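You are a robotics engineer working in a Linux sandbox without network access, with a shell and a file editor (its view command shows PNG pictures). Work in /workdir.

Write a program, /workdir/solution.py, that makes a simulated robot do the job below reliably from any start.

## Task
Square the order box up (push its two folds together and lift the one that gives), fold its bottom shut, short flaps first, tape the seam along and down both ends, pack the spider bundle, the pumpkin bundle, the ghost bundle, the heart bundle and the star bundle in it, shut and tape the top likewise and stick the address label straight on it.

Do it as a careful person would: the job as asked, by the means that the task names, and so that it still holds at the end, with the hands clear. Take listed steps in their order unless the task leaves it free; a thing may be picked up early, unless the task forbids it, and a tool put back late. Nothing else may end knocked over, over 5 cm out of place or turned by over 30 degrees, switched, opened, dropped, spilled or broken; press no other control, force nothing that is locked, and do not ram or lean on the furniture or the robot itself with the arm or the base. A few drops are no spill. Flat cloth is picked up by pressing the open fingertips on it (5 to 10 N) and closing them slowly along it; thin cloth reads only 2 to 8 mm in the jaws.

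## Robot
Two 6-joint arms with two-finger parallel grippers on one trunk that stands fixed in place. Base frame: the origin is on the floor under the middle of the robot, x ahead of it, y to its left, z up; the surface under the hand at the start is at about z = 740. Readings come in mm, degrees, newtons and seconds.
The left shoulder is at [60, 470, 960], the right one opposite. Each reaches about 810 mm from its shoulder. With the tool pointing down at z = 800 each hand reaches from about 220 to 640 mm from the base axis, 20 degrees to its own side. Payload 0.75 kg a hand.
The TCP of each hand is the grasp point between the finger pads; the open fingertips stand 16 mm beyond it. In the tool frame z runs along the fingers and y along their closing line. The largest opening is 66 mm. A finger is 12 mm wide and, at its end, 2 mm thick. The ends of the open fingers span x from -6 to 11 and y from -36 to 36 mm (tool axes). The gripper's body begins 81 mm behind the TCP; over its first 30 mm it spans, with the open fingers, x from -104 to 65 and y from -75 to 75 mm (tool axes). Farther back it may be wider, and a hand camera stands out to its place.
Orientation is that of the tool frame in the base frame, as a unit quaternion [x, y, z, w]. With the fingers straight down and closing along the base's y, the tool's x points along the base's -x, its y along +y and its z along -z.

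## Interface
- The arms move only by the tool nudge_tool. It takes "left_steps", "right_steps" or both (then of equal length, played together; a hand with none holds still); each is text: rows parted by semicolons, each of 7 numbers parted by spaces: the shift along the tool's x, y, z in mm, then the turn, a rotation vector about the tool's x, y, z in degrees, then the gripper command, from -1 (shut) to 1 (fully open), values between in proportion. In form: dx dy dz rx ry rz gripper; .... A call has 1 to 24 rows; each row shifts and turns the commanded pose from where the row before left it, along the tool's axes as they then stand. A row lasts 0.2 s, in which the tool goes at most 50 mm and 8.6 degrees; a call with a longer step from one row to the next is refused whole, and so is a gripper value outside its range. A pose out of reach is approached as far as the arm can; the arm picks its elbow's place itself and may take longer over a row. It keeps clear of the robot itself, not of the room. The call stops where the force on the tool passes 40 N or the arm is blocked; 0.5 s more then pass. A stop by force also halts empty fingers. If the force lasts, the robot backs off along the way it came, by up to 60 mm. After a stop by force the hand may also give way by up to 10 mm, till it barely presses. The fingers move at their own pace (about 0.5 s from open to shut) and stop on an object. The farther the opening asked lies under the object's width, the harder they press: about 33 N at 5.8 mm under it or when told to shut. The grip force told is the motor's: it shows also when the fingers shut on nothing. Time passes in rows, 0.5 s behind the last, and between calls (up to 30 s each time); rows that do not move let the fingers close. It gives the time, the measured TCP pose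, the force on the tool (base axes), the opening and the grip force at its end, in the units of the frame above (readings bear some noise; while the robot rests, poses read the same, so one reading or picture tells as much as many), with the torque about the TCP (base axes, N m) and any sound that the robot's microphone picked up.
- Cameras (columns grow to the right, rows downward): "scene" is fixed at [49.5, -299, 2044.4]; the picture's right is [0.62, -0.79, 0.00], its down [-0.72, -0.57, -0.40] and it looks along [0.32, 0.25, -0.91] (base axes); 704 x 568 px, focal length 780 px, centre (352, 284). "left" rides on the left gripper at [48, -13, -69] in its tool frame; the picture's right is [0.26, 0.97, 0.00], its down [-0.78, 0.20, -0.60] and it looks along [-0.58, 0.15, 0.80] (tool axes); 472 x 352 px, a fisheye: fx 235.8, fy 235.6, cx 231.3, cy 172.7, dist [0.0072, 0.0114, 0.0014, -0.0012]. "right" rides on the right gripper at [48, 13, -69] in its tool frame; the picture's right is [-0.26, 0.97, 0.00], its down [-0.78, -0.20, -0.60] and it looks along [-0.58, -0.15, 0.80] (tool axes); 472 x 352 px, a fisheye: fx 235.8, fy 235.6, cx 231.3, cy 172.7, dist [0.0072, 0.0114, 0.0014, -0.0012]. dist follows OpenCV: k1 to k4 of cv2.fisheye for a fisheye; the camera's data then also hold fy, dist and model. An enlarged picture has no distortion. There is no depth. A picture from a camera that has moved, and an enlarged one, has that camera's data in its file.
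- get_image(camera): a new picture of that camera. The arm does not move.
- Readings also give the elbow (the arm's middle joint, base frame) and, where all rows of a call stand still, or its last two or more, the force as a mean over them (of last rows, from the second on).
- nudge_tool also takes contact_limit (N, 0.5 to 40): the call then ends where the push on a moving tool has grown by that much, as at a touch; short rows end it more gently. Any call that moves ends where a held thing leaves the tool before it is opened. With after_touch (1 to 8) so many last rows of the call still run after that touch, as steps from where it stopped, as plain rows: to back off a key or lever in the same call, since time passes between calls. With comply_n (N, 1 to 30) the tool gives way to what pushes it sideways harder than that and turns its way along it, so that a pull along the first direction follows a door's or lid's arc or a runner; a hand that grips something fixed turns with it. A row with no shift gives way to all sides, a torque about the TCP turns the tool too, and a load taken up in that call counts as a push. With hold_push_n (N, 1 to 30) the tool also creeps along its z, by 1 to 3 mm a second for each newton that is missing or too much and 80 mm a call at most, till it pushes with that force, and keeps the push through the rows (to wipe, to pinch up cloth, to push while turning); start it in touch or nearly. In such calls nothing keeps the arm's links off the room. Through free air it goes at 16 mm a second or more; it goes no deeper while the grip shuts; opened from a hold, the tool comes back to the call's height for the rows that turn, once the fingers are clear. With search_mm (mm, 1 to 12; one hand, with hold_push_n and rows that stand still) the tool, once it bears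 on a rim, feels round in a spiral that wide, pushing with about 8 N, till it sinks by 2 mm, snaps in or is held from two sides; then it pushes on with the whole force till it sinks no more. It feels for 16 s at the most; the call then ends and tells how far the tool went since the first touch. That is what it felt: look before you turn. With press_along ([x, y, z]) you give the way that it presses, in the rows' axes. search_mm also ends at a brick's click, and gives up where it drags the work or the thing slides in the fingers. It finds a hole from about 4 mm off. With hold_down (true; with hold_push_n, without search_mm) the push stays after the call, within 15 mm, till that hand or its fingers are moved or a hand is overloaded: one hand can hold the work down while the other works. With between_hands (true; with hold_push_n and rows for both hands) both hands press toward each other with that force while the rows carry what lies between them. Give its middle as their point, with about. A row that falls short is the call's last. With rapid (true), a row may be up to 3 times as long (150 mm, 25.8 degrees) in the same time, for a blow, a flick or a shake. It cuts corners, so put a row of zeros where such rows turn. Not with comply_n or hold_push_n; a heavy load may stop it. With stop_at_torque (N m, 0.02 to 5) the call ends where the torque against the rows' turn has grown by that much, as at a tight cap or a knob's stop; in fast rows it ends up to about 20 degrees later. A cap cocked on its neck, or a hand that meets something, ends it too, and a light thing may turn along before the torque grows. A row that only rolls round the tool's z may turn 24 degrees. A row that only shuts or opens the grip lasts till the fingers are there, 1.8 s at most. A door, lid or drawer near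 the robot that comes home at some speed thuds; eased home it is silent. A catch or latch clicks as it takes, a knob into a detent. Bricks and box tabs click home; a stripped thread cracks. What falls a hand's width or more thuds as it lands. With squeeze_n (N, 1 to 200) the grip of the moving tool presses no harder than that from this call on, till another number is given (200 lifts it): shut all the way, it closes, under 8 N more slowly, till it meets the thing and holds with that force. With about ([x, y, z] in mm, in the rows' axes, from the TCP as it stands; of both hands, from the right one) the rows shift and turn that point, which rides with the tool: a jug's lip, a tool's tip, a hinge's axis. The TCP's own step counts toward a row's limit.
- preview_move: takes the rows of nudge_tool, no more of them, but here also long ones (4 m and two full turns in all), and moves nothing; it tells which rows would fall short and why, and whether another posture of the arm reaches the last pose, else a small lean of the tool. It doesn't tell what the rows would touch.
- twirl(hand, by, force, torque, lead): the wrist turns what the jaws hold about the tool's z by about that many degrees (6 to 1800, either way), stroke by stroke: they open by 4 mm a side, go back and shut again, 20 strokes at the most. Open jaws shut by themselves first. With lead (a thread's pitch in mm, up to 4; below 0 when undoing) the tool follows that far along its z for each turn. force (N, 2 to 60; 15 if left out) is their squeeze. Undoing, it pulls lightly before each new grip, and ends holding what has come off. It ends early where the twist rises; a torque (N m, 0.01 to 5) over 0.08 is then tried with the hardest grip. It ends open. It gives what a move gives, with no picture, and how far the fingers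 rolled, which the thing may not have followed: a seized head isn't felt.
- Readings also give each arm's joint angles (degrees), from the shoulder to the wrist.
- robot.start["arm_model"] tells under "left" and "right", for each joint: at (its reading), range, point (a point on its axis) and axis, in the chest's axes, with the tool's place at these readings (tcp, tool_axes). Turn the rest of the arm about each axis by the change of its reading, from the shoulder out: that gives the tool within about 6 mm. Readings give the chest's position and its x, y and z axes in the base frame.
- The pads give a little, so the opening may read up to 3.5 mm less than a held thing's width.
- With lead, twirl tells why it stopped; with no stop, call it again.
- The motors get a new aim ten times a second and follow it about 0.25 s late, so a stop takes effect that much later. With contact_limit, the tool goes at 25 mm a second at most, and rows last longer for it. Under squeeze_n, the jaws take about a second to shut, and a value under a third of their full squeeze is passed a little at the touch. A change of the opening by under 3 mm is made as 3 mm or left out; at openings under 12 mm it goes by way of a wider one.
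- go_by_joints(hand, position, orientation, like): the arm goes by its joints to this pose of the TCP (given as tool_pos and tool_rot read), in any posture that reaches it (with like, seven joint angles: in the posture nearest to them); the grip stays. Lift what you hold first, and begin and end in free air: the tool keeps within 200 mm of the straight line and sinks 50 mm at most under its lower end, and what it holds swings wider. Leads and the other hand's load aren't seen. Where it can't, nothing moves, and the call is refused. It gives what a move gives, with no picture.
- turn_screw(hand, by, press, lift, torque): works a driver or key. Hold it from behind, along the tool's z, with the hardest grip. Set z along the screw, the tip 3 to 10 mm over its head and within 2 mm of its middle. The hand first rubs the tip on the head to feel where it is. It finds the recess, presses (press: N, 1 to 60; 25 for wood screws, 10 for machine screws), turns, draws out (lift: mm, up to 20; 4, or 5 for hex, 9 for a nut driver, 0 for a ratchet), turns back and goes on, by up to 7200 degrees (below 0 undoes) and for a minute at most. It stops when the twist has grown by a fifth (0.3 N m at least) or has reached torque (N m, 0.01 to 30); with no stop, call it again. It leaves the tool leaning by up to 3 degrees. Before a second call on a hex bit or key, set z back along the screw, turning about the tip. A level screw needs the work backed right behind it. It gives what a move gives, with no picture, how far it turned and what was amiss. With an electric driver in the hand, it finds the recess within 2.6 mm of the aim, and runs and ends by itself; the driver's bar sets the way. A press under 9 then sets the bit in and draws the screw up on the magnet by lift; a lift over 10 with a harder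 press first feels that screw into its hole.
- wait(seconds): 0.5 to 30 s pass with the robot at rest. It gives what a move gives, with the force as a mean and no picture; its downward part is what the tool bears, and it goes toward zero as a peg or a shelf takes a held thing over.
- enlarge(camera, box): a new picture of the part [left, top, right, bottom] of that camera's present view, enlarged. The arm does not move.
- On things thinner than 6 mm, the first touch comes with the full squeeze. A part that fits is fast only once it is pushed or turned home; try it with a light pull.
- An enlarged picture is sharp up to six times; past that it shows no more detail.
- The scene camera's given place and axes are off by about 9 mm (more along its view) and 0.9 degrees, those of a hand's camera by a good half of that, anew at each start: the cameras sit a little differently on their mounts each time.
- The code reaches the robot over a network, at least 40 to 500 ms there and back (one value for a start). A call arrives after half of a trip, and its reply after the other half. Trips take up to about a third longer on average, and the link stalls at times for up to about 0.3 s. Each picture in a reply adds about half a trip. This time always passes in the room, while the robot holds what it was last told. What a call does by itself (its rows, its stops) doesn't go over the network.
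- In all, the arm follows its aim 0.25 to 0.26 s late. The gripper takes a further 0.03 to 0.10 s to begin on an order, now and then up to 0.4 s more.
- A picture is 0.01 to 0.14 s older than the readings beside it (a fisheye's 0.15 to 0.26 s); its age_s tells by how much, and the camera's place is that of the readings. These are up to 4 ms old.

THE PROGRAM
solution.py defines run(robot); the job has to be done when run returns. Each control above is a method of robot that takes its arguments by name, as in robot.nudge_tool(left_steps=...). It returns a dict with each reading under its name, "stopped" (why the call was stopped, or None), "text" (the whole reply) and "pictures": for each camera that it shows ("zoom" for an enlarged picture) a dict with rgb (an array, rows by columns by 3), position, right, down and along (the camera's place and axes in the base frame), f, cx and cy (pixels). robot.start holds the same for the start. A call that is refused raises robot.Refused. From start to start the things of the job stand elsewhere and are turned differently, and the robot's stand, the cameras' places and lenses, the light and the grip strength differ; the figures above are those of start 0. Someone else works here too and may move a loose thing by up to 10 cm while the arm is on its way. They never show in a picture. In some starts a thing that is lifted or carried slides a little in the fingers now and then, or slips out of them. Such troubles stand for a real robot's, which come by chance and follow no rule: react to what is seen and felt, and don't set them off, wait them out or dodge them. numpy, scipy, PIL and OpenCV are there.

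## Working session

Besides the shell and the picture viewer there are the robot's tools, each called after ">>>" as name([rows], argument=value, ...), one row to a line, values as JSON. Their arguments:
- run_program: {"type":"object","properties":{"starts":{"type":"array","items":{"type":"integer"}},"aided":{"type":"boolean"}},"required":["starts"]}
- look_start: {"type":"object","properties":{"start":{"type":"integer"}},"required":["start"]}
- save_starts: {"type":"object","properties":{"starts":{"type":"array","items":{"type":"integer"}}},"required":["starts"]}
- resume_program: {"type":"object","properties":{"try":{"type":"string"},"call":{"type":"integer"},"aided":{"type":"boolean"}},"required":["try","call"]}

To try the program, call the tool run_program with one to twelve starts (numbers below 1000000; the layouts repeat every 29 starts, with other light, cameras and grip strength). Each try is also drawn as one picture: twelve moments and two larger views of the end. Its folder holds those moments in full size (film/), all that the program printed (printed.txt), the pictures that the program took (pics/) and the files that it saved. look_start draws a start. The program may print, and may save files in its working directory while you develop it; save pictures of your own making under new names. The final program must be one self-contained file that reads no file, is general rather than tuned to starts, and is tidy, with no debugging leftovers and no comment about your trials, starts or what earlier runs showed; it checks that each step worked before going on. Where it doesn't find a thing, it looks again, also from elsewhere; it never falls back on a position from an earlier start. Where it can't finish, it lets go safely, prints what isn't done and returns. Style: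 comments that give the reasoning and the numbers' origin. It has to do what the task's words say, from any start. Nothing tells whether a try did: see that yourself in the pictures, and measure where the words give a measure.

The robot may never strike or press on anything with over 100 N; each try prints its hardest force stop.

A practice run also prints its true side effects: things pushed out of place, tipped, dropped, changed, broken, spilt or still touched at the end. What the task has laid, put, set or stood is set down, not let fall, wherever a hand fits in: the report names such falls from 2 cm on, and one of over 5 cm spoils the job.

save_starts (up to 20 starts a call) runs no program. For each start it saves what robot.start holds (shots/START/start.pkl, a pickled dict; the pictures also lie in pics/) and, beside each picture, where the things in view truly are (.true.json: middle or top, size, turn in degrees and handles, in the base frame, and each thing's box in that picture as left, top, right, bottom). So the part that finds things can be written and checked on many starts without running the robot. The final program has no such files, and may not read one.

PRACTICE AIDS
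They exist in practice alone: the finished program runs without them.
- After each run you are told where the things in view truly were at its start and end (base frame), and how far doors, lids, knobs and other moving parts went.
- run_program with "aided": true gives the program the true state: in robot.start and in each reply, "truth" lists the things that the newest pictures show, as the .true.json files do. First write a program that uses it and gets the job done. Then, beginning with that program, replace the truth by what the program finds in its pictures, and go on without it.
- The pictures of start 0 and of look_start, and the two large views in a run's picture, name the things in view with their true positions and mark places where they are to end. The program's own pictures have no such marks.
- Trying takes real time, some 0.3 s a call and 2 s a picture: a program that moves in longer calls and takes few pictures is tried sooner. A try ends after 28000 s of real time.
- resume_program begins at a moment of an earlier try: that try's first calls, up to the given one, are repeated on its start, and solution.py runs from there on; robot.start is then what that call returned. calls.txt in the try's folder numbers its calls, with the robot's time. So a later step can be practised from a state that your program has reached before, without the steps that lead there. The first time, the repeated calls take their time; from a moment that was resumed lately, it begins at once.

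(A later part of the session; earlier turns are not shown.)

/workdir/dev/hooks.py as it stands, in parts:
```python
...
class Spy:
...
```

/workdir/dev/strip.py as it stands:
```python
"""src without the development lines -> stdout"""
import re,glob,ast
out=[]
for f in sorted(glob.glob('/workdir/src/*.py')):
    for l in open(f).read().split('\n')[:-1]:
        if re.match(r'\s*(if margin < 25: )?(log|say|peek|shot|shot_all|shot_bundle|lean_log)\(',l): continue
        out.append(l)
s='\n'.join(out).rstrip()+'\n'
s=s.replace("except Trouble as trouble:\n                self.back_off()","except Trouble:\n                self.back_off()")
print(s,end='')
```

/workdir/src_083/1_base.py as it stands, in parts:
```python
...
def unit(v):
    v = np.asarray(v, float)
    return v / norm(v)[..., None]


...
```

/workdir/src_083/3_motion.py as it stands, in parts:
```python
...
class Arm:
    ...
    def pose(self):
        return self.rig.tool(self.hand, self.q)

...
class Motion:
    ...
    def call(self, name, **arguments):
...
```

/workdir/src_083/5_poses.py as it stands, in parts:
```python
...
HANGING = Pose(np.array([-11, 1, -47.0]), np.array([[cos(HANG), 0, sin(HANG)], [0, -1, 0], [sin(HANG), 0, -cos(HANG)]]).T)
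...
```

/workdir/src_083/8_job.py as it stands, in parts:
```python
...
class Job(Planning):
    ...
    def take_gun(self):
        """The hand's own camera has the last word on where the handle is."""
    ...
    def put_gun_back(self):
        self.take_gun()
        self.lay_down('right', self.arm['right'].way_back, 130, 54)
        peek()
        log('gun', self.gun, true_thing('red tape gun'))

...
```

```bash
cd /workdir; cat src/1_base.py; cat dev/mock.py | head -120
```

```text
"""Square up an order box, shut and tape its bottom, pack five bundles, shut and tape its top, and label it.

The arms are soft and their readings some mm and degrees off, and so are the cameras' given places. A Kalman filter
(Rig) therefore learns these errors, along with the place of the box, from the box's outline in the pictures, and all
moves are planned in the coordinates that it gives. Forces come from commanding beyond what is touched.

Units are mm, degrees and newtons. The sizes of the things were measured in pictures, the arms' links come from their
model, and the angles and forces for card and tape from how these behave in the hands.
"""
import contextlib
import copy
import functools
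import itertools
import math
from typing import NamedTuple

import cv2
import numpy as np
from scipy.spatial.transform import Rotation

X, Y, Z = np.eye(3)
ZERO = np.zeros(3)
HANDS = ('left', 'right')
TABLE = 740.0


class Trouble(Exception):
    """A step did not go as planned."""


class OutOfReach(Trouble):
    """No posture of the arm gives a pose; nothing has moved."""


# ---------------------------------------------------------------- geometry

def norm(v):
    return np.linalg.norm(v, axis=-1)


def unit(v):
    v = np.asarray(v, float)
    return v / norm(v)[..., None]


def sin(deg):
    return np.sin(np.radians(deg))


def cos(deg):
    return np.cos(np.radians(deg))


def wrap(deg, period=360):
    return (deg + period / 2) % period - period / 2


def heading(deg):
    return np.array([cos(deg), sin(deg), 0.0])


def yaw_of(v):
    return math.degrees(math.atan2(v[1], v[0]))


def level(v):
    return np.asarray(v, float) * [1, 1, 0]


def turn(vector):
    """The rotation matrix of a rotation vector."""
    return cv2.Rodrigues(np.radians(np.asarray(vector, float)))[0]


def turn_of(R):
    """The rotation vector of a rotation matrix."""
    return np.degrees(Rotation.from_matrix(R).as_rotvec())


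def spin(axis, deg):
    """Rotation matrices about the coordinate axis 0, 1 or 2, for any array of angles."""
    i, j = (axis + 1) % 3, (axis + 2) % 3
    R = np.zeros(np.shape(deg) + (3, 3))
    R[..., axis, axis] = 1
    R[..., i, i] = R[..., j, j] = cos(deg)
    R[..., j, i], R[..., i, j] = sin(deg), -sin(deg)
    return R


def frame(z, x=None, y=None):
    """Tool axes with the fingers along z, and x or y as near as may be to the one given."""
    z = unit(z)
    y = unit(np.cross(z, x if y is None else np.cross(y, z)))
    return np.column_stack([np.cross(y, z), y, z])


def leaning(*leans):
    """The fingers' direction when the wrist leans from the vertical by (level direction, angle) pairs."""
    return unit(-Z - sum(d * sin(a) / cos(a) for d, a in leans))


class Pose(NamedTuple):
    """A pose of the point between the fingertips, the opening (None: as it is) and the push to exert."""
    p: np.ndarray
    R: np.ndarray
    gap: float = None
    push: np.ndarray = ZERO

    def moved(self, shift):
        return self._replace(p=self.p + shift)

    def but(self, **changes):
        return self._replace(**changes)

    def toward(self, other, t):
        return Pose(self.p + (other.p - self.p) * t, self.R @ turn(t * turn_of(self.R.T @ other.R)),
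                    self.gap if other.gap is None else other.gap, self.push + (other.push - self.push) * t)

    def steps_to(self, other, mm, deg):
        return math.ceil(max(norm(other.p - self.p) / mm, norm(turn_of(self.R.T @ other.R)) / deg, 1))


class Solids(NamedTuple):
    """Cuboids: their middles, axes and half sizes."""
    middle: np.ndarray
    axes: np.ndarray
    half: np.ndarray

    @staticmethod
    def of(items):
        return Solids(*(np.array(column, float) for column in zip(*items)))

    def placed(self, p, R):
        return Solids(p + self.middle @ R.T, R @ self.axes, self.half)

    def plus(self, other):
        return Solids(*(np.concatenate(pair) for pair in zip(self, other)))

    def footprints(self):
        corners = np.array([[1, 1, 0], [1, -1, 0], [-1, -1, 0], [-1, 1, 0]])
        return [(middle + corners * half @ axes.T)[:, :2] for middle, axes, half in zip(*self)]

    def distances(self, points):
        """From each point to each cuboid, which counts along the last axis; below 0 inside."""
        out = np.abs((points.reshape(-1, 3) - self.middle[:, None]) @ self.axes) - self.half[:, None]
        return (norm(np.maximum(out, 0)) + np.minimum(out.max(-1), 0)).T.reshape(*points.shape[:-1], -1)

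    def distance(self, points):
        return self.distances(points).min(-1)

    def depth(self, eye, rays):
        """How far each ray goes to the first cuboid; infinite if it misses them all."""
        start = (eye - self.middle)[:, None] @ self.axes
        along = rays.reshape(-1, 3) @ self.axes + 1e-12
        a, b = (-self.half[:, None] - start) / along, (self.half[:, None] - start) / along
        enter, leave = np.minimum(a, b).max(-1), np.maximum(a, b).min(-1)
        return np.where((enter < leave) & (enter > 0), enter, np.inf).min(0).reshape(rays.shape[:-1])


# ---------------------------------------------------------------- the arms' build

# Lengths and ranges as robot.start["arm_model"] gives them. The fingertips are 16 mm beyond the TCP.
SIDE = {'left': 1, 'right': -1}
SHOULDER = {hand: np.array([60.0, 470.0 * SIDE[hand], 960.0]) for hand in HANDS}
UPPER_ARM, FOREARM, TIP, HAND = np.array([60.0, 0.0, 300.0]), 300.0, 16.0, 215.7
# The wrist's bend is kept on its positive side: rows that pass through zero there shift the command.
RANGE = np.array([[-175, 175], [-104, 70], [2, 178], [-175, 175], [6, 126], [-175, 175]], float)
TOOL_AXES = spin(1, 90)
OPEN = 66.0


def links(hand, q):
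    """Elbow, wrist, fingertip and tool axes for any array of six joint angles."""
    s = -SIDE[hand]
    upper = spin(2, s * q[..., 0]) @ spin(1, q[..., 1])
    lower = upper @ spin(1, q[..., 2] - 90)
    R = lower @ spin(0, s * q[..., 3]) @ spin(1, q[..., 4]) @ spin(0, s * q[..., 5]) @ TOOL_AXES
    elbow = SHOULDER[hand] + upper @ UPPER_ARM
    wrist = elbow + FOREARM * lower[..., 0]
    return elbow, wrist, wrist + HAND * R[..., 2], R


def forward(hand, q):
    return Pose(*links(hand, q)[2:])


def inverse(hand, pose):
    """The joint angles for a pose, or None where the arm is too short (5 mm are kept in hand)."""
    s, upper, offset = -SIDE[hand], norm(UPPER_ARM), yaw_of(UPPER_ARM[[2, 0]])
    w = pose.p - HAND * pose.R[:, 2] - SHOULDER[hand]
    d = norm(w)
    if not 120 < d < upper + FOREARM - 5:
        return None
    q1 = math.degrees(math.acos(w[2] / d) - math.acos((upper ** 2 + d * d - FOREARM ** 2) / (2 * upper * d))) - offset
    q2 = 180 + offset - math.degrees(math.acos((upper ** 2 + FOREARM ** 2 - d * d) / (2 * upper * FOREARM)))
    M = (spin(2, yaw_of(w)) @ spin(1, q1 + q2 - 90)).T @ pose.R @ TOOL_AXES.T
    return np.array([s * yaw_of(w), q1, q2, s * yaw_of([-M[2, 0], M[1, 0]]),
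                     math.degrees(math.acos(np.clip(M[0, 0], -1, 1))), s * yaw_of([M[0, 2], M[0, 1]])])


def spare(q):
    """Degrees to the nearest end of a joint's range."""
    return -math.inf if q is None else float(np.minimum(q - RANGE[:, 0], RANGE[:, 1] - q).min())


def ease_of(q):
    """The same, but counting the elbow as straight at 22 degrees: from there on it gains the hand under 5 mm."""
    return -50 if q is None else min(spare(q), q[2] - 22)


# The hand as balls (x, y, z, radius; tool axes, from the fingertips), after the spans in its description:
# a finger (y from its pad), then the rail, the fisheye camera, the second camera, motor and wrist.
FINGER_BALLS = np.array([[0, 1, -5, 6], [2, 5, -18, 9], [5, 10, -34, 12], [7, 16, -52, 17], [9, 18, -76, 20]], float)
BODY_BALLS = np.array([[0, y, -119, 23] for y in (-53, -26, 0, 26, 53)]
                      + [[46, 0, -94, 25], [-45, 0, -145, 18], [-86, 0, -132, 26], [0, 0, -155, 40], [0, 0, -212, 40]], float)


def balls(hand, q, gap, load=None):
    """Middles and radii of balls that cover the arm, its hand and what that holds."""
    elbow, wrist, p, R = links(hand, q)
    finger = FINGER_BALLS + [0, gap / 2, 0, 0]
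    tool = np.vstack([finger, finger * [1, -1, 1, 1], BODY_BALLS] + ([] if load is None else [load]))
    t = np.linspace(0.14, 1, 7)[:, None]
    arm = [a[..., None, :] + (b - a)[..., None, :] * t for a, b in ((wrist, elbow), (elbow, SHOULDER[hand]))]
    middles = np.concatenate([p[..., None, :] + tool[:, :3] @ np.swapaxes(R, -1, -2), *arm], axis=-2)
    return middles, np.r_[tool[:, 3], [38] * 7, [52] * 7]


"""kinematic dry run of the whole job on a layout: reach, leans, clearances"""
exec(open('/workdir/dev/lay.py').read())
import traceback
V=len(sys.argv)>1 and sys.argv[1]=='v'
def say(*a):
    if V: print(*a)
def log(*a):
    if V or a[0]=='  margin': print(STEP,where(),*a)
def peek(*a): pass
shot_=shot
true_thing=true_roller=true_in_box=true_box=shot_bundle=shot_all=lambda *a: ''
notes={}
def where():
    return (['']+[f.name for f in traceback.extract_stack() if f.filename.endswith('8_job.py') and f.name not in ('to','again','attempt','<lambda>','roll','park','lay_down')])[-1]
def lean_log(hand,deg,pose):
    if deg>2: k=(STEP,where(),hand[0],'lean'); notes[k]=max(notes.get(k,0),deg)
def play(self,paths,touching):
    near=self.neighbours(); w=where()
    for rows in zip(*paths.values()):
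        for hand,row in zip(paths,rows): a=self.arm[hand]; a.row=row; a.q=row.joints.copy(); a.width=max(row.aim.gap,{'take_gun':22,'hold_flaps':22}.get(w,45 if w in('take_bundle','stow') else 22 if a.load is not None else 3))
        self.rows+=1
        for hand in paths:
            a=self.arm[hand]; m,r=a.balls(); o,ro=self.arm['left' if hand=='right' else 'right'].balls()
            d=(norm(m[:,None]-o)-ro-r[:,None]).min()
            if d<0: k=(STEP,w,'arms'); notes[k]=min(notes.get(k,0),round(d))
            if d<-10 and V and w=="carry_open_box": D=norm(m[:,None]-o)-ro-r[:,None]; i,j=np.unravel_index(D.argmin(),D.shape); print("ARMS",hand,round(d),i,j,m[i],o[j],a.pose.p,self.arm["left" if hand=="right" else "right"].pose.p)
            if w in ('take_gun','put_gun_back','take_bundle','take_label'): n=Solids.of([PLATE,FAR_SIDE])
            else: n=near
            if a.load is not None and hand=='right' and len(a.load)>1: n=Solids.of([PLATE,FAR_SIDE]).plus(at_place(BOARD.plus(BUNDLE_ZONE),self.board)).plus(at_place(FEEDER.plus(LABEL),self.label)) if w not in ('take_gun','put_gun_back') else n
            d=(n.distance(m[:-5])-r[:-5]).min()
            if d<-3: k=(STEP,w,hand[0],'near'); notes[k]=min(notes.get(k,0),round(d))
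Motion.play=play
Motion.call=lambda self,name,**k: {}
Motion.view=lambda self,c,*a,**k: c
Motion.feel_down=lambda self,**p: self.go(**{h:q.moved(-2*Z) for h,q in p.items()})
Job.look=lambda self,*a,**k: True
Job.see_gun=lambda *a: True
refine=lambda views,solids,like,place: place
refine_label=lambda view,near,z: None if view=='scene' and z==LABEL_HEIGHT else near
refine_bundle=lambda view,bundle,near,z: near
exec(open('/workdir/dev/mock_more.py').read())
for st in map(int,sys.argv[1+V:]):
    shot=shot_; job=layout(st%29); shot=lambda *a: None; notes.clear(); job.rows=0; t=time.time()
    G=json.load(open('/workdir/dev/guns.json'))
    if str(st%29) in G: job.gun=np.array(G[str(st%29)],float)
    job.true_bundles=job.bundles; job.bundles={}
    job.rig.x[:36]=np.random.default_rng(st).normal(size=36)*(2*Rig.ARM_SPREAD)*0.8
    STEP=0; job.park(*HANDS); out=''
    for STEP,(name,step) in list(enumerate(job.steps()))[1:]:
        try: step()
        except Trouble as e: out='FAILED %d %s %s %s'%(STEP,name,e,[f.name for f in traceback.extract_tb(e.__traceback__) if f.filename.endswith('8_job.py')][-2:]); break
    print(st,out,'rows',job.rows,'%.0fs'%(time.time()-t),' '.join('%s=%d'%('/'.join(map(str,k)),v) for k,v in notes.items()),flush=True)
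```

```bash
cd /workdir; cat build.sh; grep -h "gunfit" runs/08[23]*/log.txt | awk '{print $5}' | sort -n | head -12 | tr '\n' ' '; echo; grep -h -A8 "STOP.*right hand" runs/0[78]*/log.txt | grep -E "taping again|back_off l" | cut -c1-140 | head -20
cat > dev/gt.py <<'E'

def gun_state(job, tag):
    JOB.call('get_image', camera='scene'); t = Spy.truth.get('red tape gun'); arm = job.arm['right']
    if not t: return print(tag, 'unseen')
    c, h = np.array(t['centre'], float), np.array(t['handles'][0], float)
    T = arm.pose.R; d = T.T @ unit(c - h); swing = math.degrees(math.asin(np.clip(d[2] / 0.984, -1, 1)))
    slip = HANGING.R.T @ (T.T @ (h - arm.pose.p) - HANGING.p)
    print(tag, 'swing %.0f' % swing, 'slip', slip.round().astype(int), 'w %.1f' % arm.width, 'f %.0f' % GF[0])
GF = [0]
_read = Arm.read
def read(self, reply):
    _read(self, reply)
    if self.hand == 'right': GF[0] = reply['right_grasp_force']
Arm.read = read
def squeeze(job, n): job.call('nudge_tool', squeeze_n=n, right_steps='; '.join(['0 0 0 0 0 0 -1'] * 6))
def test(job):
    job.take_gun(); gun_state(job, 'taken')
    for n in (24, 18, 13):
        squeeze(job, n); gun_state(job, 'n%d' % n)
    squeeze(job, 200); gun_state(job, 'full')
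    job.put_gun_back()
Job.steps = lambda self: [('survey', self.survey), ('test', lambda: test(self))]
E
./build.sh dev/gt.py
```

```text
#!/bin/sh
# ./build.sh [extra dev files]: src + dev hooks -> solution.py ;  ./build.sh final: src alone, without the development lines
cd /workdir
if [ "$1" = final ]; then python3 dev/strip.py > solution.py; else cat src/*.py dev/hooks.py "$@" > solution.py; fi
python3 -m py_compile solution.py
0.00 0.00 0.00 0.11 0.13 0.17 0.20 0.28 0.28 0.28 0.31 0.32 
51 again/back_off l [489  59 739] err [-1.   0.7 -0.3] F [ 9 -7  0] w 0 q [34 66 44 31 71 -6]
52 again/back_off l [495  67 769] err [-0.5  0.4  7.3] F [ 9 -6 -2] w 0 q [33 63 45 30 74 -5]
53 again/back_off l [497  66 900] err [ 1.6 -0.3 11.5] F [10 -6  0] w 0 q [33 55 35 29 89  3]
50 again/back_off l [501  75 745] err [-0.  -0.4  0.4] F [ 2 -2 -2] w 0 q [33 58 58 32 59  0]
51 again/back_off l [504  83 771] err [ 0.9 -1.2  3.9] F [ 6 -5 -2] w 0 q [32 54 60 31 61  0]
52 again/back_off l [504  85 894] err [ 0.3 -0.2  5. ] F [ 0  1 -2] w 0 q [32 45 53 28 75  9]
61 again/back_off l [409  91 743] err [-0.4  0.4 -0. ] F [ 0  1 -2] w 0 q [38 42 92 40 38  1]
62 again/back_off l [412  99 769] err [ 2.  -0.7  3.8] F [ 4 -3 -2] w 0 q [37 38 94 39 40  2]
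63 again/back_off l [411  99 893] err [ 0.9 -0.9  4.5] F [ 0  0 -2] w 0 q [37 25 89 30 54 15]
77 again/back_off l [409  97 741] err [-0.3  0.5 -0. ] F [ 0  0 -1] w 0 q [38 41 93 41 38  0]
78 again/back_off l [412 104 769] err [ 1.7 -1.8  4.7] F [ 4 -2 -3] w 0 q [37 37 94 39 40  1]
79 again/back_off l [412 105 897] err [ 1.9 -0.9  6.3] F [-1  0 -2] w 0 q [37 24 90 30 55 15]
126 again/back_off l [377  22 756] err [ 0.5 -0.7  1.6] F [-2  3 -2] w 0 q [55 53 60  0 66  1]
127 again/back_off l [377  18 783] err [ 0.6 -4.3  2.9] F [ 0  1 -2] w 0 q [55 51 59  0 69  1]
128 again/back_off l [376  20 896] err [-0.1 -2.4  3.6] F [ 0 -1 -2] w 0 q [55 44 50  0 85  1]
155 again/back_off l [471  78 746] err [-0.4 -0.3  0.5] F [-2  0 -1] w 0 q [34 53 68 33 55 -2]
156 again/back_off l [476  86 773] err [ 1.5 -1.1  4. ] F [ 5 -4 -2] w 0 q [33 50 69 32 57 -1]
157 again/back_off l [476  87 895] err [1.7 0.1 4.8] F [-1 -1 -3] w 0 q [34 40 63 28 70  8]
172 again/back_off l [478  73 744] err [-0.2 -0.1  0.4] F [ 2 -1 -1] w 0 q [34 55 63 32 57 -1]
173 again/back_off l [482  81 771] err [ 0.9 -0.1  4.3] F [ 6 -4 -2] w 0 q [33 52 65 32 59 -1]
```

>>> run_program(starts=[139,137,143,126,131,133], aided=true)

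```text
start 139: the program ran to its end; ended at 140 s after 60 calls; force stops 0; side effects: none; picture: runs/084_start139/film.png
truly, at the start (base frame, mm): spider bundle middle [347.0, 354.0, 769.0], turned 6.0 degrees; order box inside top [423.0, -57.0, 818.0], turned -121.0 degrees; pumpkin bundle middle [309.0, 257.0, 769.0], turned 6.0 degrees; ghost bundle middle [403.0, 267.0, 769.0], turned 6.0 degrees; heart bundle middle [319.0, 163.0, 769.0], turned 6.0 degrees; star bundle middle [413.0, 173.0, 769.0], turned 6.0 degrees; address label middle [612.0, -294.0, 815.0], turned -96.0 degrees; order box front bottom flap middle [385.0, -34.0, 742.0], turned to 0.0 degrees (shut 90.0, open 0.0); order box left bottom flap middle [407.0, -6.0, 748.0], turned to 0.0 degrees (shut 90.0, open 0.0); order box back bottom flap middle [308.0, -163.0, 751.0], turned to 0.0 degrees (shut 90.0, open 0.0); order picking board middle [357.0, 259.0, 747.0], turned 6.0 degrees; order box left wall middle [475.0, -47.0, 748.0], turned to 2.0 degrees (shut 90.0, open 0.0); order box back wall middle [380.0, -206.0, 751.0], turned to 178.0 degrees (shut 90.0, open 0.0); order box left top flap middle [544.0, -88.0, 748.0], turned to 0.0 degrees (shut 90.0, open 0.0); order box front top flap middle [529.0, -121.0, 742.0], turned to 0.0 degrees (shut 90.0, open 0.0); order box back top flap middle [452.0, -249.0, 751.0], turned to 0.0 degrees (shut 90.0, open 0.0)
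truly, at the end (base frame, mm): order box middle [457.0, -77.0, 742.0], turned -121.0 degrees; spider bundle middle [347.0, 354.0, 769.0], turned 6.0 degrees; order box inside top [423.0, -57.0, 818.0], turned -121.0 degrees; pumpkin bundle middle [309.0, 257.0, 769.0], turned 6.0 degrees; ghost bundle middle [403.0, 267.0, 769.0], turned 6.0 degrees; heart bundle middle [319.0, 163.0, 769.0], turned 6.0 degrees; star bundle middle [413.0, 173.0, 769.0], turned 6.0 degrees; address label middle [612.0, -294.0, 815.0], turned -96.0 degrees; red tape gun middle [439.0, -450.0, 769.0], turned 11.0 degrees; order box right top flap middle [431.0, -277.0, 744.0], turned to -0.0 degrees (shut 90.0, open 0.0); order box back top flap middle [452.0, -249.0, 751.0], turned to 0.0 degrees (shut 90.0, open 0.0); order box right wall middle [362.0, -236.0, 744.0], turned to 2.0 degrees (shut 90.0, open 0.0); folded orange t-shirt middle [480.0, -735.0, 771.0], turned -89.0 degrees; order box back wall middle [380.0, -206.0, 751.0], turned to 178.0 degrees (shut 90.0, open 0.0); folded orange t-shirt middle [490.0, -731.0, 750.0], turned -91.0 degrees; order box right bottom flap middle [293.0, -195.0, 744.0], turned to -0.0 degrees (shut 90.0, open 0.0)
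truly, parts that move: order box front bottom flap turns from 90 (shut) to 0 (open) degrees: 0 at the start, 0 to 0 on the way, 0 at the end; order box left bottom flap turns from 90 (shut) to 0 (open) degrees: 0 at the start, 0 to 0 on the way, 0 at the end; order box back bottom flap turns from 90 (shut) to 0 (open) degrees: 0 at the start, 0 to 0 on the way, 0 at the end; order box left wall turns from 90 (shut) to 0 (open) degrees: 2 at the start, 2 to 2 on the way, 2 at the end; order box back wall turns from 90 (shut) to 0 (open) degrees: 178 at the start, 178 to 178 on the way, 178 at the end; order box left top flap turns from 90 (shut) to 0 (open) degrees: 0 at the start, 0 to 0 on the way, 0 at the end; order box front top flap turns from 90 (shut) to 0 (open) degrees: 0 at the start, 0 to 0 on the way, 0 at the end; order box back top flap turns from 90 (shut) to 0 (open) degrees: 0 at the start, 0 to 0 on the way, 0 at the end
taken swing 44 slip [0 3 9] w 19.6 f 33
n24 swing 44 slip [0 3 8] w 19.6 f 20
n18 swing 44 slip [0 3 9] w 19.6 f 20
n13 swing 44 slip [-1  2  8] w 19.8 f 13
full swing 44 slip [0 2 8] w 19.6 f 33
DONE

start 137: the program ran to its end; ended at 120 s after 57 calls; force stops 0; side effects: none; picture: runs/084_start137/film.png
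truly, at the start (base frame, mm): order box middle [479.0, -51.0, 742.0], turned -70.0 degrees; spider bundle middle [532.0, 210.0, 769.0], turned -88.0 degrees; order box inside top [441.0, -64.0, 818.0], turned -70.0 degrees; pumpkin bundle middle [439.0, 254.0, 769.0], turned -88.0 degrees; ghost bundle middle [442.0, 160.0, 769.0], turned -88.0 degrees; heart bundle middle [344.0, 251.0, 769.0], turned -88.0 degrees; star bundle middle [347.0, 157.0, 769.0], turned -88.0 degrees; address label middle [652.0, -331.0, 815.0], turned -89.0 degrees; order box left bottom flap middle [391.0, -45.0, 748.0], turned to 0.0 degrees (shut 90.0, open 0.0); order box front bottom flap middle [400.0, -79.0, 742.0], turned to 0.0 degrees (shut 90.0, open 0.0); order box left wall middle [467.0, -18.0, 748.0], turned to 2.0 degrees (shut 90.0, open 0.0); order picking board middle [437.0, 207.0, 747.0], turned -88.0 degrees; order box back bottom flap middle [450.0, -220.0, 751.0], turned to 0.0 degrees (shut 90.0, open 0.0); order box left top flap middle [542.0, 9.0, 748.0], turned to 0.0 degrees (shut 90.0, open 0.0); order box back wall middle [529.0, -192.0, 751.0], turned to 178.0 degrees (shut 90.0, open 0.0); order box front top flap middle [558.0, -23.0, 742.0], turned to 0.0 degrees (shut 90.0, open 0.0)
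truly, at the end (base frame, mm): order box middle [479.0, -51.0, 742.0], turned -70.0 degrees; spider bundle middle [532.0, 210.0, 769.0], turned -88.0 degrees; order box inside top [441.0, -64.0, 818.0], turned -70.0 degrees; pumpkin bundle middle [439.0, 254.0, 769.0], turned -88.0 degrees; ghost bundle middle [442.0, 160.0, 769.0], turned -88.0 degrees; heart bundle middle [344.0, 251.0, 769.0], turned -88.0 degrees; star bundle middle [347.0, 157.0, 769.0], turned -88.0 degrees; address label middle [652.0, -331.0, 815.0], turned -89.0 degrees; red tape gun middle [437.0, -424.0, 769.0], turned -4.0 degrees; order box right bottom flap middle [465.0, -252.0, 744.0], turned to -0.0 degrees (shut 90.0, open 0.0); order box back bottom flap middle [450.0, -220.0, 751.0], turned to 0.0 degrees (shut 90.0, open 0.0); order box right wall middle [541.0, -226.0, 744.0], turned to 2.0 degrees (shut 90.0, open 0.0); order box back wall middle [529.0, -192.0, 751.0], turned to 178.0 degrees (shut 90.0, open 0.0); folded orange t-shirt middle [480.0, -735.0, 771.0], turned -89.0 degrees; folded orange t-shirt middle [490.0, -731.0, 750.0], turned -91.0 degrees; label feeder middle [685.0, -330.0, 777.0], turned -89.0 degrees
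truly, parts that move: order box left bottom flap turns from 90 (shut) to 0 (open) degrees: 0 at the start, 0 to 0 on the way, 0 at the end; order box front bottom flap turns from 90 (shut) to 0 (open) degrees: 0 at the start, 0 to 0 on the way, 0 at the end; order box left wall turns from 90 (shut) to 0 (open) degrees: 2 at the start, 2 to 2 on the way, 2 at the end; order box back bottom flap turns from 90 (shut) to 0 (open) degrees: 0 at the start, 0 to 0 on the way, 0 at the end; order box left top flap turns from 90 (shut) to 0 (open) degrees: 0 at the start, 0 to 0 on the way, 0 at the end; order box back wall turns from 90 (shut) to 0 (open) degrees: 178 at the start, 178 to 178 on the way, 178 at the end; order box front top flap turns from 90 (shut) to 0 (open) degrees: 0 at the start, 0 to 0 on the way, 0 at the end; order box back top flap turns from 90 (shut) to 0 (open) degrees: 0 at the start, 0 to 0 on the way, 0 at the end
taken swing 47 slip [6 8 7] w 21.5 f 33
n24 swing 46 slip [6 8 7] w 21.8 f 20
n18 swing 46 slip [6 7 6] w 21.8 f 20
n13 swing 47 slip [7 8 7] w 21.8 f 13
full swing 46 slip [7 8 7] w 21.5 f 32
DONE

start 143: the program ran to its end; ended at 129 s after 62 calls; force stops 0; side effects: none; picture: runs/084_start143/film.png
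truly, at the start (base frame, mm): order box middle [477.0, -6.0, 742.0], turned -87.0 degrees; spider bundle middle [558.0, 248.0, 769.0], turned -88.0 degrees; order box inside top [437.0, -8.0, 818.0], turned -87.0 degrees; pumpkin bundle middle [465.0, 291.0, 769.0], turned -88.0 degrees; ghost bundle middle [469.0, 197.0, 769.0], turned -88.0 degrees; heart bundle middle [370.0, 287.0, 769.0], turned -88.0 degrees; star bundle middle [374.0, 193.0, 769.0], turned -88.0 degrees; address label middle [703.0, -240.0, 815.0], turned -104.0 degrees; order box front bottom flap middle [393.0, -10.0, 742.0], turned to 0.0 degrees (shut 90.0, open 0.0); order box left bottom flap middle [395.0, 25.0, 748.0], turned to 0.0 degrees (shut 90.0, open 0.0); order box back bottom flap middle [400.0, -160.0, 751.0], turned to 0.0 degrees (shut 90.0, open 0.0); order box left wall middle [475.0, 29.0, 748.0], turned to 2.0 degrees (shut 90.0, open 0.0); order picking board middle [464.0, 244.0, 747.0], turned -88.0 degrees; order box back wall middle [483.0, -156.0, 751.0], turned to 178.0 degrees (shut 90.0, open 0.0); order box left top flap middle [555.0, 32.0, 748.0], turned to 0.0 degrees (shut 90.0, open 0.0); order box front top flap middle [560.0, -2.0, 742.0], turned to 0.0 degrees (shut 90.0, open 0.0)
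truly, at the end (base frame, mm): order box middle [477.0, -6.0, 742.0], turned -87.0 degrees; spider bundle middle [558.0, 248.0, 769.0], turned -88.0 degrees; order box inside top [437.0, -8.0, 818.0], turned -87.0 degrees; pumpkin bundle middle [465.0, 291.0, 769.0], turned -88.0 degrees; ghost bundle middle [469.0, 197.0, 769.0], turned -88.0 degrees; heart bundle middle [370.0, 287.0, 769.0], turned -88.0 degrees; star bundle middle [374.0, 193.0, 769.0], turned -88.0 degrees; address label middle [703.0, -240.0, 815.0], turned -104.0 degrees; red tape gun middle [474.0, -399.0, 769.0], turned 19.0 degrees; order box right bottom flap middle [405.0, -195.0, 744.0], turned to -0.0 degrees (shut 90.0, open 0.0); order box right wall middle [485.0, -191.0, 744.0], turned to 2.0 degrees (shut 90.0, open 0.0); folded orange t-shirt middle [530.0, -685.0, 771.0], turned -89.0 degrees; folded orange t-shirt middle [540.0, -681.0, 750.0], turned -91.0 degrees; order box back bottom flap middle [400.0, -160.0, 751.0], turned to 0.0 degrees (shut 90.0, open 0.0); order box back wall middle [483.0, -156.0, 751.0], turned to 178.0 degrees (shut 90.0, open 0.0); order box right top flap middle [565.0, -187.0, 744.0], turned to -0.0 degrees (shut 90.0, open 0.0)
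truly, parts that move: order box front bottom flap turns from 90 (shut) to 0 (open) degrees: 0 at the start, 0 to 0 on the way, 0 at the end; order box left bottom flap turns from 90 (shut) to 0 (open) degrees: 0 at the start, 0 to 0 on the way, 0 at the end; order box back bottom flap turns from 90 (shut) to 0 (open) degrees: 0 at the start, 0 to 0 on the way, 0 at the end; order box left wall turns from 90 (shut) to 0 (open) degrees: 2 at the start, 2 to 2 on the way, 2 at the end; order box back wall turns from 90 (shut) to 0 (open) degrees: 178 at the start, 178 to 178 on the way, 178 at the end; order box left top flap turns from 90 (shut) to 0 (open) degrees: 0 at the start, 0 to 0 on the way, 0 at the end; order box front top flap turns from 90 (shut) to 0 (open) degrees: 0 at the start, 0 to 0 on the way, 0 at the end; order box back top flap turns from 90 (shut) to 0 (open) degrees: 0 at the start, 0 to 0 on the way, 0 at the end
taken swing 47 slip [8 6 9] w 21.7 f 25
n24 swing 48 slip [9 6 9] w 21.7 f 26
n18 swing 48 slip [8 6 9] w 21.7 f 15
n13 swing 48 slip [9 6 9] w 22.0 f 12
full swing 48 slip [8 6 9] w 21.7 f 25
DONE

start 126: the program ran to its end; ended at 126 s after 62 calls; force stops 0; side effects: none; picture: runs/084_start126/film.png
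truly, at the start (base frame, mm): spider bundle middle [317.0, 163.0, 769.0], turned 90.0 degrees; order box inside top [381.0, -80.0, 818.0], turned -101.0 degrees; pumpkin bundle middle [409.0, 116.0, 769.0], turned 90.0 degrees; ghost bundle middle [409.0, 210.0, 769.0], turned 90.0 degrees; heart bundle middle [504.0, 116.0, 769.0], turned 90.0 degrees; star bundle middle [504.0, 210.0, 769.0], turned 90.0 degrees; address label middle [601.0, -364.0, 815.0], turned -91.0 degrees; order box front bottom flap middle [337.0, -71.0, 742.0], turned to 0.0 degrees (shut 90.0, open 0.0); order box left bottom flap middle [348.0, -38.0, 748.0], turned to 0.0 degrees (shut 90.0, open 0.0); order box back bottom flap middle [310.0, -219.0, 751.0], turned to 0.0 degrees (shut 90.0, open 0.0); order box left wall middle [426.0, -52.0, 748.0], turned to 2.0 degrees (shut 90.0, open 0.0); order box back wall middle [392.0, -234.0, 751.0], turned to 178.0 degrees (shut 90.0, open 0.0); order box front top flap middle [502.0, -102.0, 742.0], turned to 0.0 degrees (shut 90.0, open 0.0); order box left top flap middle [505.0, -67.0, 748.0], turned to 0.0 degrees (shut 90.0, open 0.0); order box back top flap middle [475.0, -250.0, 751.0], turned to 0.0 degrees (shut 90.0, open 0.0); order picking board middle [412.0, 163.0, 747.0], turned 90.0 degrees
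truly, at the end (base frame, mm): order box middle [420.0, -87.0, 742.0], turned -101.0 degrees; spider bundle middle [317.0, 163.0, 769.0], turned 90.0 degrees; order box inside top [381.0, -80.0, 818.0], turned -101.0 degrees; pumpkin bundle middle [409.0, 116.0, 769.0], turned 90.0 degrees; ghost bundle middle [409.0, 210.0, 769.0], turned 90.0 degrees; heart bundle middle [504.0, 116.0, 769.0], turned 90.0 degrees; star bundle middle [504.0, 210.0, 769.0], turned 90.0 degrees; address label middle [601.0, -364.0, 815.0], turned -91.0 degrees; red tape gun middle [462.0, -548.0, 769.0], turned 1.0 degrees; folded orange t-shirt middle [480.0, -785.0, 771.0], turned -89.0 degrees; folded orange t-shirt middle [490.0, -781.0, 750.0], turned -91.0 degrees; order box right top flap middle [464.0, -283.0, 744.0], turned to -0.0 degrees (shut 90.0, open 0.0); label feeder middle [634.0, -364.0, 777.0], turned -91.0 degrees; order box right wall middle [386.0, -269.0, 744.0], turned to 2.0 degrees (shut 90.0, open 0.0); order box back top flap middle [475.0, -250.0, 751.0], turned to 0.0 degrees (shut 90.0, open 0.0); order box right bottom flap middle [307.0, -254.0, 744.0], turned to -0.0 degrees (shut 90.0, open 0.0)
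truly, parts that move: order box front bottom flap turns from 90 (shut) to 0 (open) degrees: 0 at the start, 0 to 0 on the way, 0 at the end; order box left bottom flap turns from 90 (shut) to 0 (open) degrees: 0 at the start, 0 to 0 on the way, 0 at the end; order box back bottom flap turns from 90 (shut) to 0 (open) degrees: 0 at the start, 0 to 0 on the way, 0 at the end; order box left wall turns from 90 (shut) to 0 (open) degrees: 2 at the start, 2 to 2 on the way, 2 at the end; order box back wall turns from 90 (shut) to 0 (open) degrees: 178 at the start, 178 to 178 on the way, 178 at the end; order box front top flap turns from 90 (shut) to 0 (open) degrees: 0 at the start, 0 to 0 on the way, 0 at the end; order box left top flap turns from 90 (shut) to 0 (open) degrees: 0 at the start, 0 to 0 on the way, 0 at the end; order box back top flap turns from 90 (shut) to 0 (open) degrees: 0 at the start, 0 to 0 on the way, 0 at the end
taken swing 46 slip [0 2 4] w 21.6 f 26
n24 swing 46 slip [0 3 3] w 21.6 f 27
n18 swing 46 slip [0 3 3] w 22.0 f 16
n13 swing 46 slip [-1  3  4] w 22.0 f 14
full swing 46 slip [0 3 3] w 21.6 f 27
DONE

start 131: the program ran to its end; ended at 121 s after 59 calls; force stops 0; side effects: none; picture: runs/084_start131/film.png
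truly, at the start (base frame, mm): order box middle [490.0, -19.0, 742.0], turned -110.0 degrees; spider bundle middle [546.0, 248.0, 769.0], turned -94.0 degrees; order box inside top [453.0, -6.0, 818.0], turned -110.0 degrees; pumpkin bundle middle [457.0, 301.0, 769.0], turned -94.0 degrees; ghost bundle middle [451.0, 207.0, 769.0], turned -94.0 degrees; heart bundle middle [362.0, 307.0, 769.0], turned -94.0 degrees; star bundle middle [356.0, 214.0, 769.0], turned -94.0 degrees; address label middle [639.0, -268.0, 815.0], turned -87.0 degrees; order box back bottom flap middle [360.0, -132.0, 751.0], turned to 0.0 degrees (shut 90.0, open 0.0); order box front bottom flap middle [411.0, 9.0, 742.0], turned to 0.0 degrees (shut 90.0, open 0.0); order box left bottom flap middle [426.0, 41.0, 748.0], turned to 0.0 degrees (shut 90.0, open 0.0); order box back wall middle [439.0, -160.0, 751.0], turned to 178.0 degrees (shut 90.0, open 0.0); order box left wall middle [502.0, 14.0, 748.0], turned to 2.0 degrees (shut 90.0, open 0.0); order box back top flap middle [518.0, -189.0, 751.0], turned to 0.0 degrees (shut 90.0, open 0.0); order picking board middle [451.0, 254.0, 747.0], turned -94.0 degrees; order box front top flap middle [569.0, -48.0, 742.0], turned to 0.0 degrees (shut 90.0, open 0.0)
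truly, at the end (base frame, mm): order box middle [490.0, -19.0, 742.0], turned -110.0 degrees; spider bundle middle [546.0, 248.0, 769.0], turned -94.0 degrees; order box inside top [453.0, -6.0, 818.0], turned -110.0 degrees; pumpkin bundle middle [457.0, 301.0, 769.0], turned -94.0 degrees; ghost bundle middle [451.0, 207.0, 769.0], turned -94.0 degrees; heart bundle middle [362.0, 307.0, 769.0], turned -94.0 degrees; star bundle middle [356.0, 214.0, 769.0], turned -94.0 degrees; address label middle [639.0, -268.0, 815.0], turned -87.0 degrees; red tape gun middle [447.0, -458.0, 769.0], turned -10.0 degrees; folded orange t-shirt middle [480.0, -685.0, 771.0], turned -89.0 degrees; folded orange t-shirt middle [490.0, -681.0, 750.0], turned -91.0 degrees; order box right top flap middle [502.0, -220.0, 744.0], turned to -0.0 degrees (shut 90.0, open 0.0); order box right wall middle [427.0, -194.0, 744.0], turned to 2.0 degrees (shut 90.0, open 0.0); order box back top flap middle [518.0, -189.0, 751.0], turned to 0.0 degrees (shut 90.0, open 0.0); order box back wall middle [439.0, -160.0, 751.0], turned to 178.0 degrees (shut 90.0, open 0.0); order box back bottom flap middle [360.0, -132.0, 751.0], turned to 0.0 degrees (shut 90.0, open 0.0)
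truly, parts that move: order box back bottom flap turns from 90 (shut) to 0 (open) degrees: 0 at the start, 0 to 0 on the way, 0 at the end; order box front bottom flap turns from 90 (shut) to 0 (open) degrees: 0 at the start, 0 to 0 on the way, 0 at the end; order box left bottom flap turns from 90 (shut) to 0 (open) degrees: 0 at the start, 0 to 0 on the way, 0 at the end; order box back wall turns from 90 (shut) to 0 (open) degrees: 178 at the start, 178 to 178 on the way, 178 at the end; order box left wall turns from 90 (shut) to 0 (open) degrees: 2 at the start, 2 to 2 on the way, 2 at the end; order box back top flap turns from 90 (shut) to 0 (open) degrees: 0 at the start, 0 to 0 on the way, 0 at the end; order box front top flap turns from 90 (shut) to 0 (open) degrees: 0 at the start, 0 to 0 on the way, 0 at the end; order box left top flap turns from 90 (shut) to 0 (open) degrees: 0 at the start, 0 to 0 on the way, 0 at the end
taken swing 44 slip [-5  0  4] w 19.7 f 24
n24 swing 44 slip [-4  0  4] w 19.7 f 25
n18 swing 44 slip [-4  0  3] w 19.7 f 15
n13 swing 44 slip [-5  0  3] w 19.7 f 13
full swing 44 slip [-4  0  3] w 19.7 f 25
DONE

start 133: the program ran to its end; ended at 124 s after 59 calls; force stops 0; side effects: none; picture: runs/084_start133/film.png
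truly, at the start (base frame, mm): order box middle [444.0, -106.0, 742.0], turned -88.0 degrees; spider bundle middle [357.0, 115.0, 769.0], turned 171.0 degrees; order box inside top [404.0, -108.0, 818.0], turned -88.0 degrees; pumpkin bundle middle [418.0, 198.0, 769.0], turned 171.0 degrees; ghost bundle middle [325.0, 214.0, 769.0], turned 171.0 degrees; heart bundle middle [433.0, 292.0, 769.0], turned 171.0 degrees; star bundle middle [340.0, 307.0, 769.0], turned 171.0 degrees; address label middle [628.0, -270.0, 815.0], turned -93.0 degrees; order picking board middle [372.0, 209.0, 747.0], turned 171.0 degrees; dust cap middle [535.0, 360.0, 760.0], turned -90.0 degrees; order box left bottom flap middle [362.0, -74.0, 748.0], turned to 0.0 degrees (shut 90.0, open 0.0); order box front bottom flap middle [360.0, -109.0, 742.0], turned to 0.0 degrees (shut 90.0, open 0.0); order box left wall middle [442.0, -71.0, 748.0], turned to 2.0 degrees (shut 90.0, open 0.0); spacer ring middle [535.0, 430.0, 764.0], turned -90.0 degrees; focus lens middle [600.0, 360.0, 763.0], turned -90.0 degrees; order box back bottom flap middle [366.0, -259.0, 751.0], turned to 0.0 degrees (shut 90.0, open 0.0)
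truly, at the end (base frame, mm): spider bundle middle [357.0, 115.0, 769.0], turned 171.0 degrees; order box inside top [404.0, -108.0, 818.0], turned -88.0 degrees; pumpkin bundle middle [418.0, 198.0, 769.0], turned 171.0 degrees; ghost bundle middle [325.0, 214.0, 769.0], turned 171.0 degrees; heart bundle middle [433.0, 292.0, 769.0], turned 171.0 degrees; star bundle middle [340.0, 307.0, 769.0], turned 171.0 degrees; address label middle [628.0, -270.0, 815.0], turned -93.0 degrees; red tape gun middle [446.0, -459.0, 769.0], turned 10.0 degrees; order box right bottom flap middle [371.0, -294.0, 744.0], turned to -0.0 degrees (shut 90.0, open 0.0); order box right wall middle [451.0, -291.0, 744.0], turned to 2.0 degrees (shut 90.0, open 0.0); order box back bottom flap middle [366.0, -259.0, 751.0], turned to 0.0 degrees (shut 90.0, open 0.0); order box back wall middle [450.0, -256.0, 751.0], turned to 178.0 degrees (shut 90.0, open 0.0); order box right top flap middle [531.0, -288.0, 744.0], turned to -0.0 degrees (shut 90.0, open 0.0); folded orange t-shirt middle [480.0, -735.0, 771.0], turned -89.0 degrees; folded orange t-shirt middle [490.0, -731.0, 750.0], turned -91.0 degrees; order box back top flap middle [533.0, -252.0, 751.0], turned to 0.0 degrees (shut 90.0, open 0.0)
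truly, parts that move: order box left bottom flap turns from 90 (shut) to 0 (open) degrees: 0 at the start, 0 to 0 on the way, 0 at the end; order box front bottom flap turns from 90 (shut) to 0 (open) degrees: 0 at the start, 0 to 0 on the way, 0 at the end; order box left wall turns from 90 (shut) to 0 (open) degrees: 2 at the start, 2 to 2 on the way, 2 at the end; order box back bottom flap turns from 90 (shut) to 0 (open) degrees: 0 at the start, 0 to 0 on the way, 0 at the end; order box back wall turns from 90 (shut) to 0 (open) degrees: 178 at the start, 178 to 178 on the way, 178 at the end; order box left top flap turns from 90 (shut) to 0 (open) degrees: 0 at the start, 0 to 0 on the way, 0 at the end; order box front top flap turns from 90 (shut) to 0 (open) degrees: 0 at the start, 0 to 0 on the way, 0 at the end; order box back top flap turns from 90 (shut) to 0 (open) degrees: 0 at the start, 0 to 0 on the way, 0 at the end
taken swing 45 slip [-12   2  -4] w 21.6 f 33
n24 swing 46 slip [-11   2  -4] w 21.7 f 20
n18 swing 46 slip [-12   2  -4] w 21.7 f 20
n13 swing 47 slip [-11   2  -4] w 21.8 f 14
full swing 46 slip [-11   2  -4] w 21.6 f 32
DONE
```

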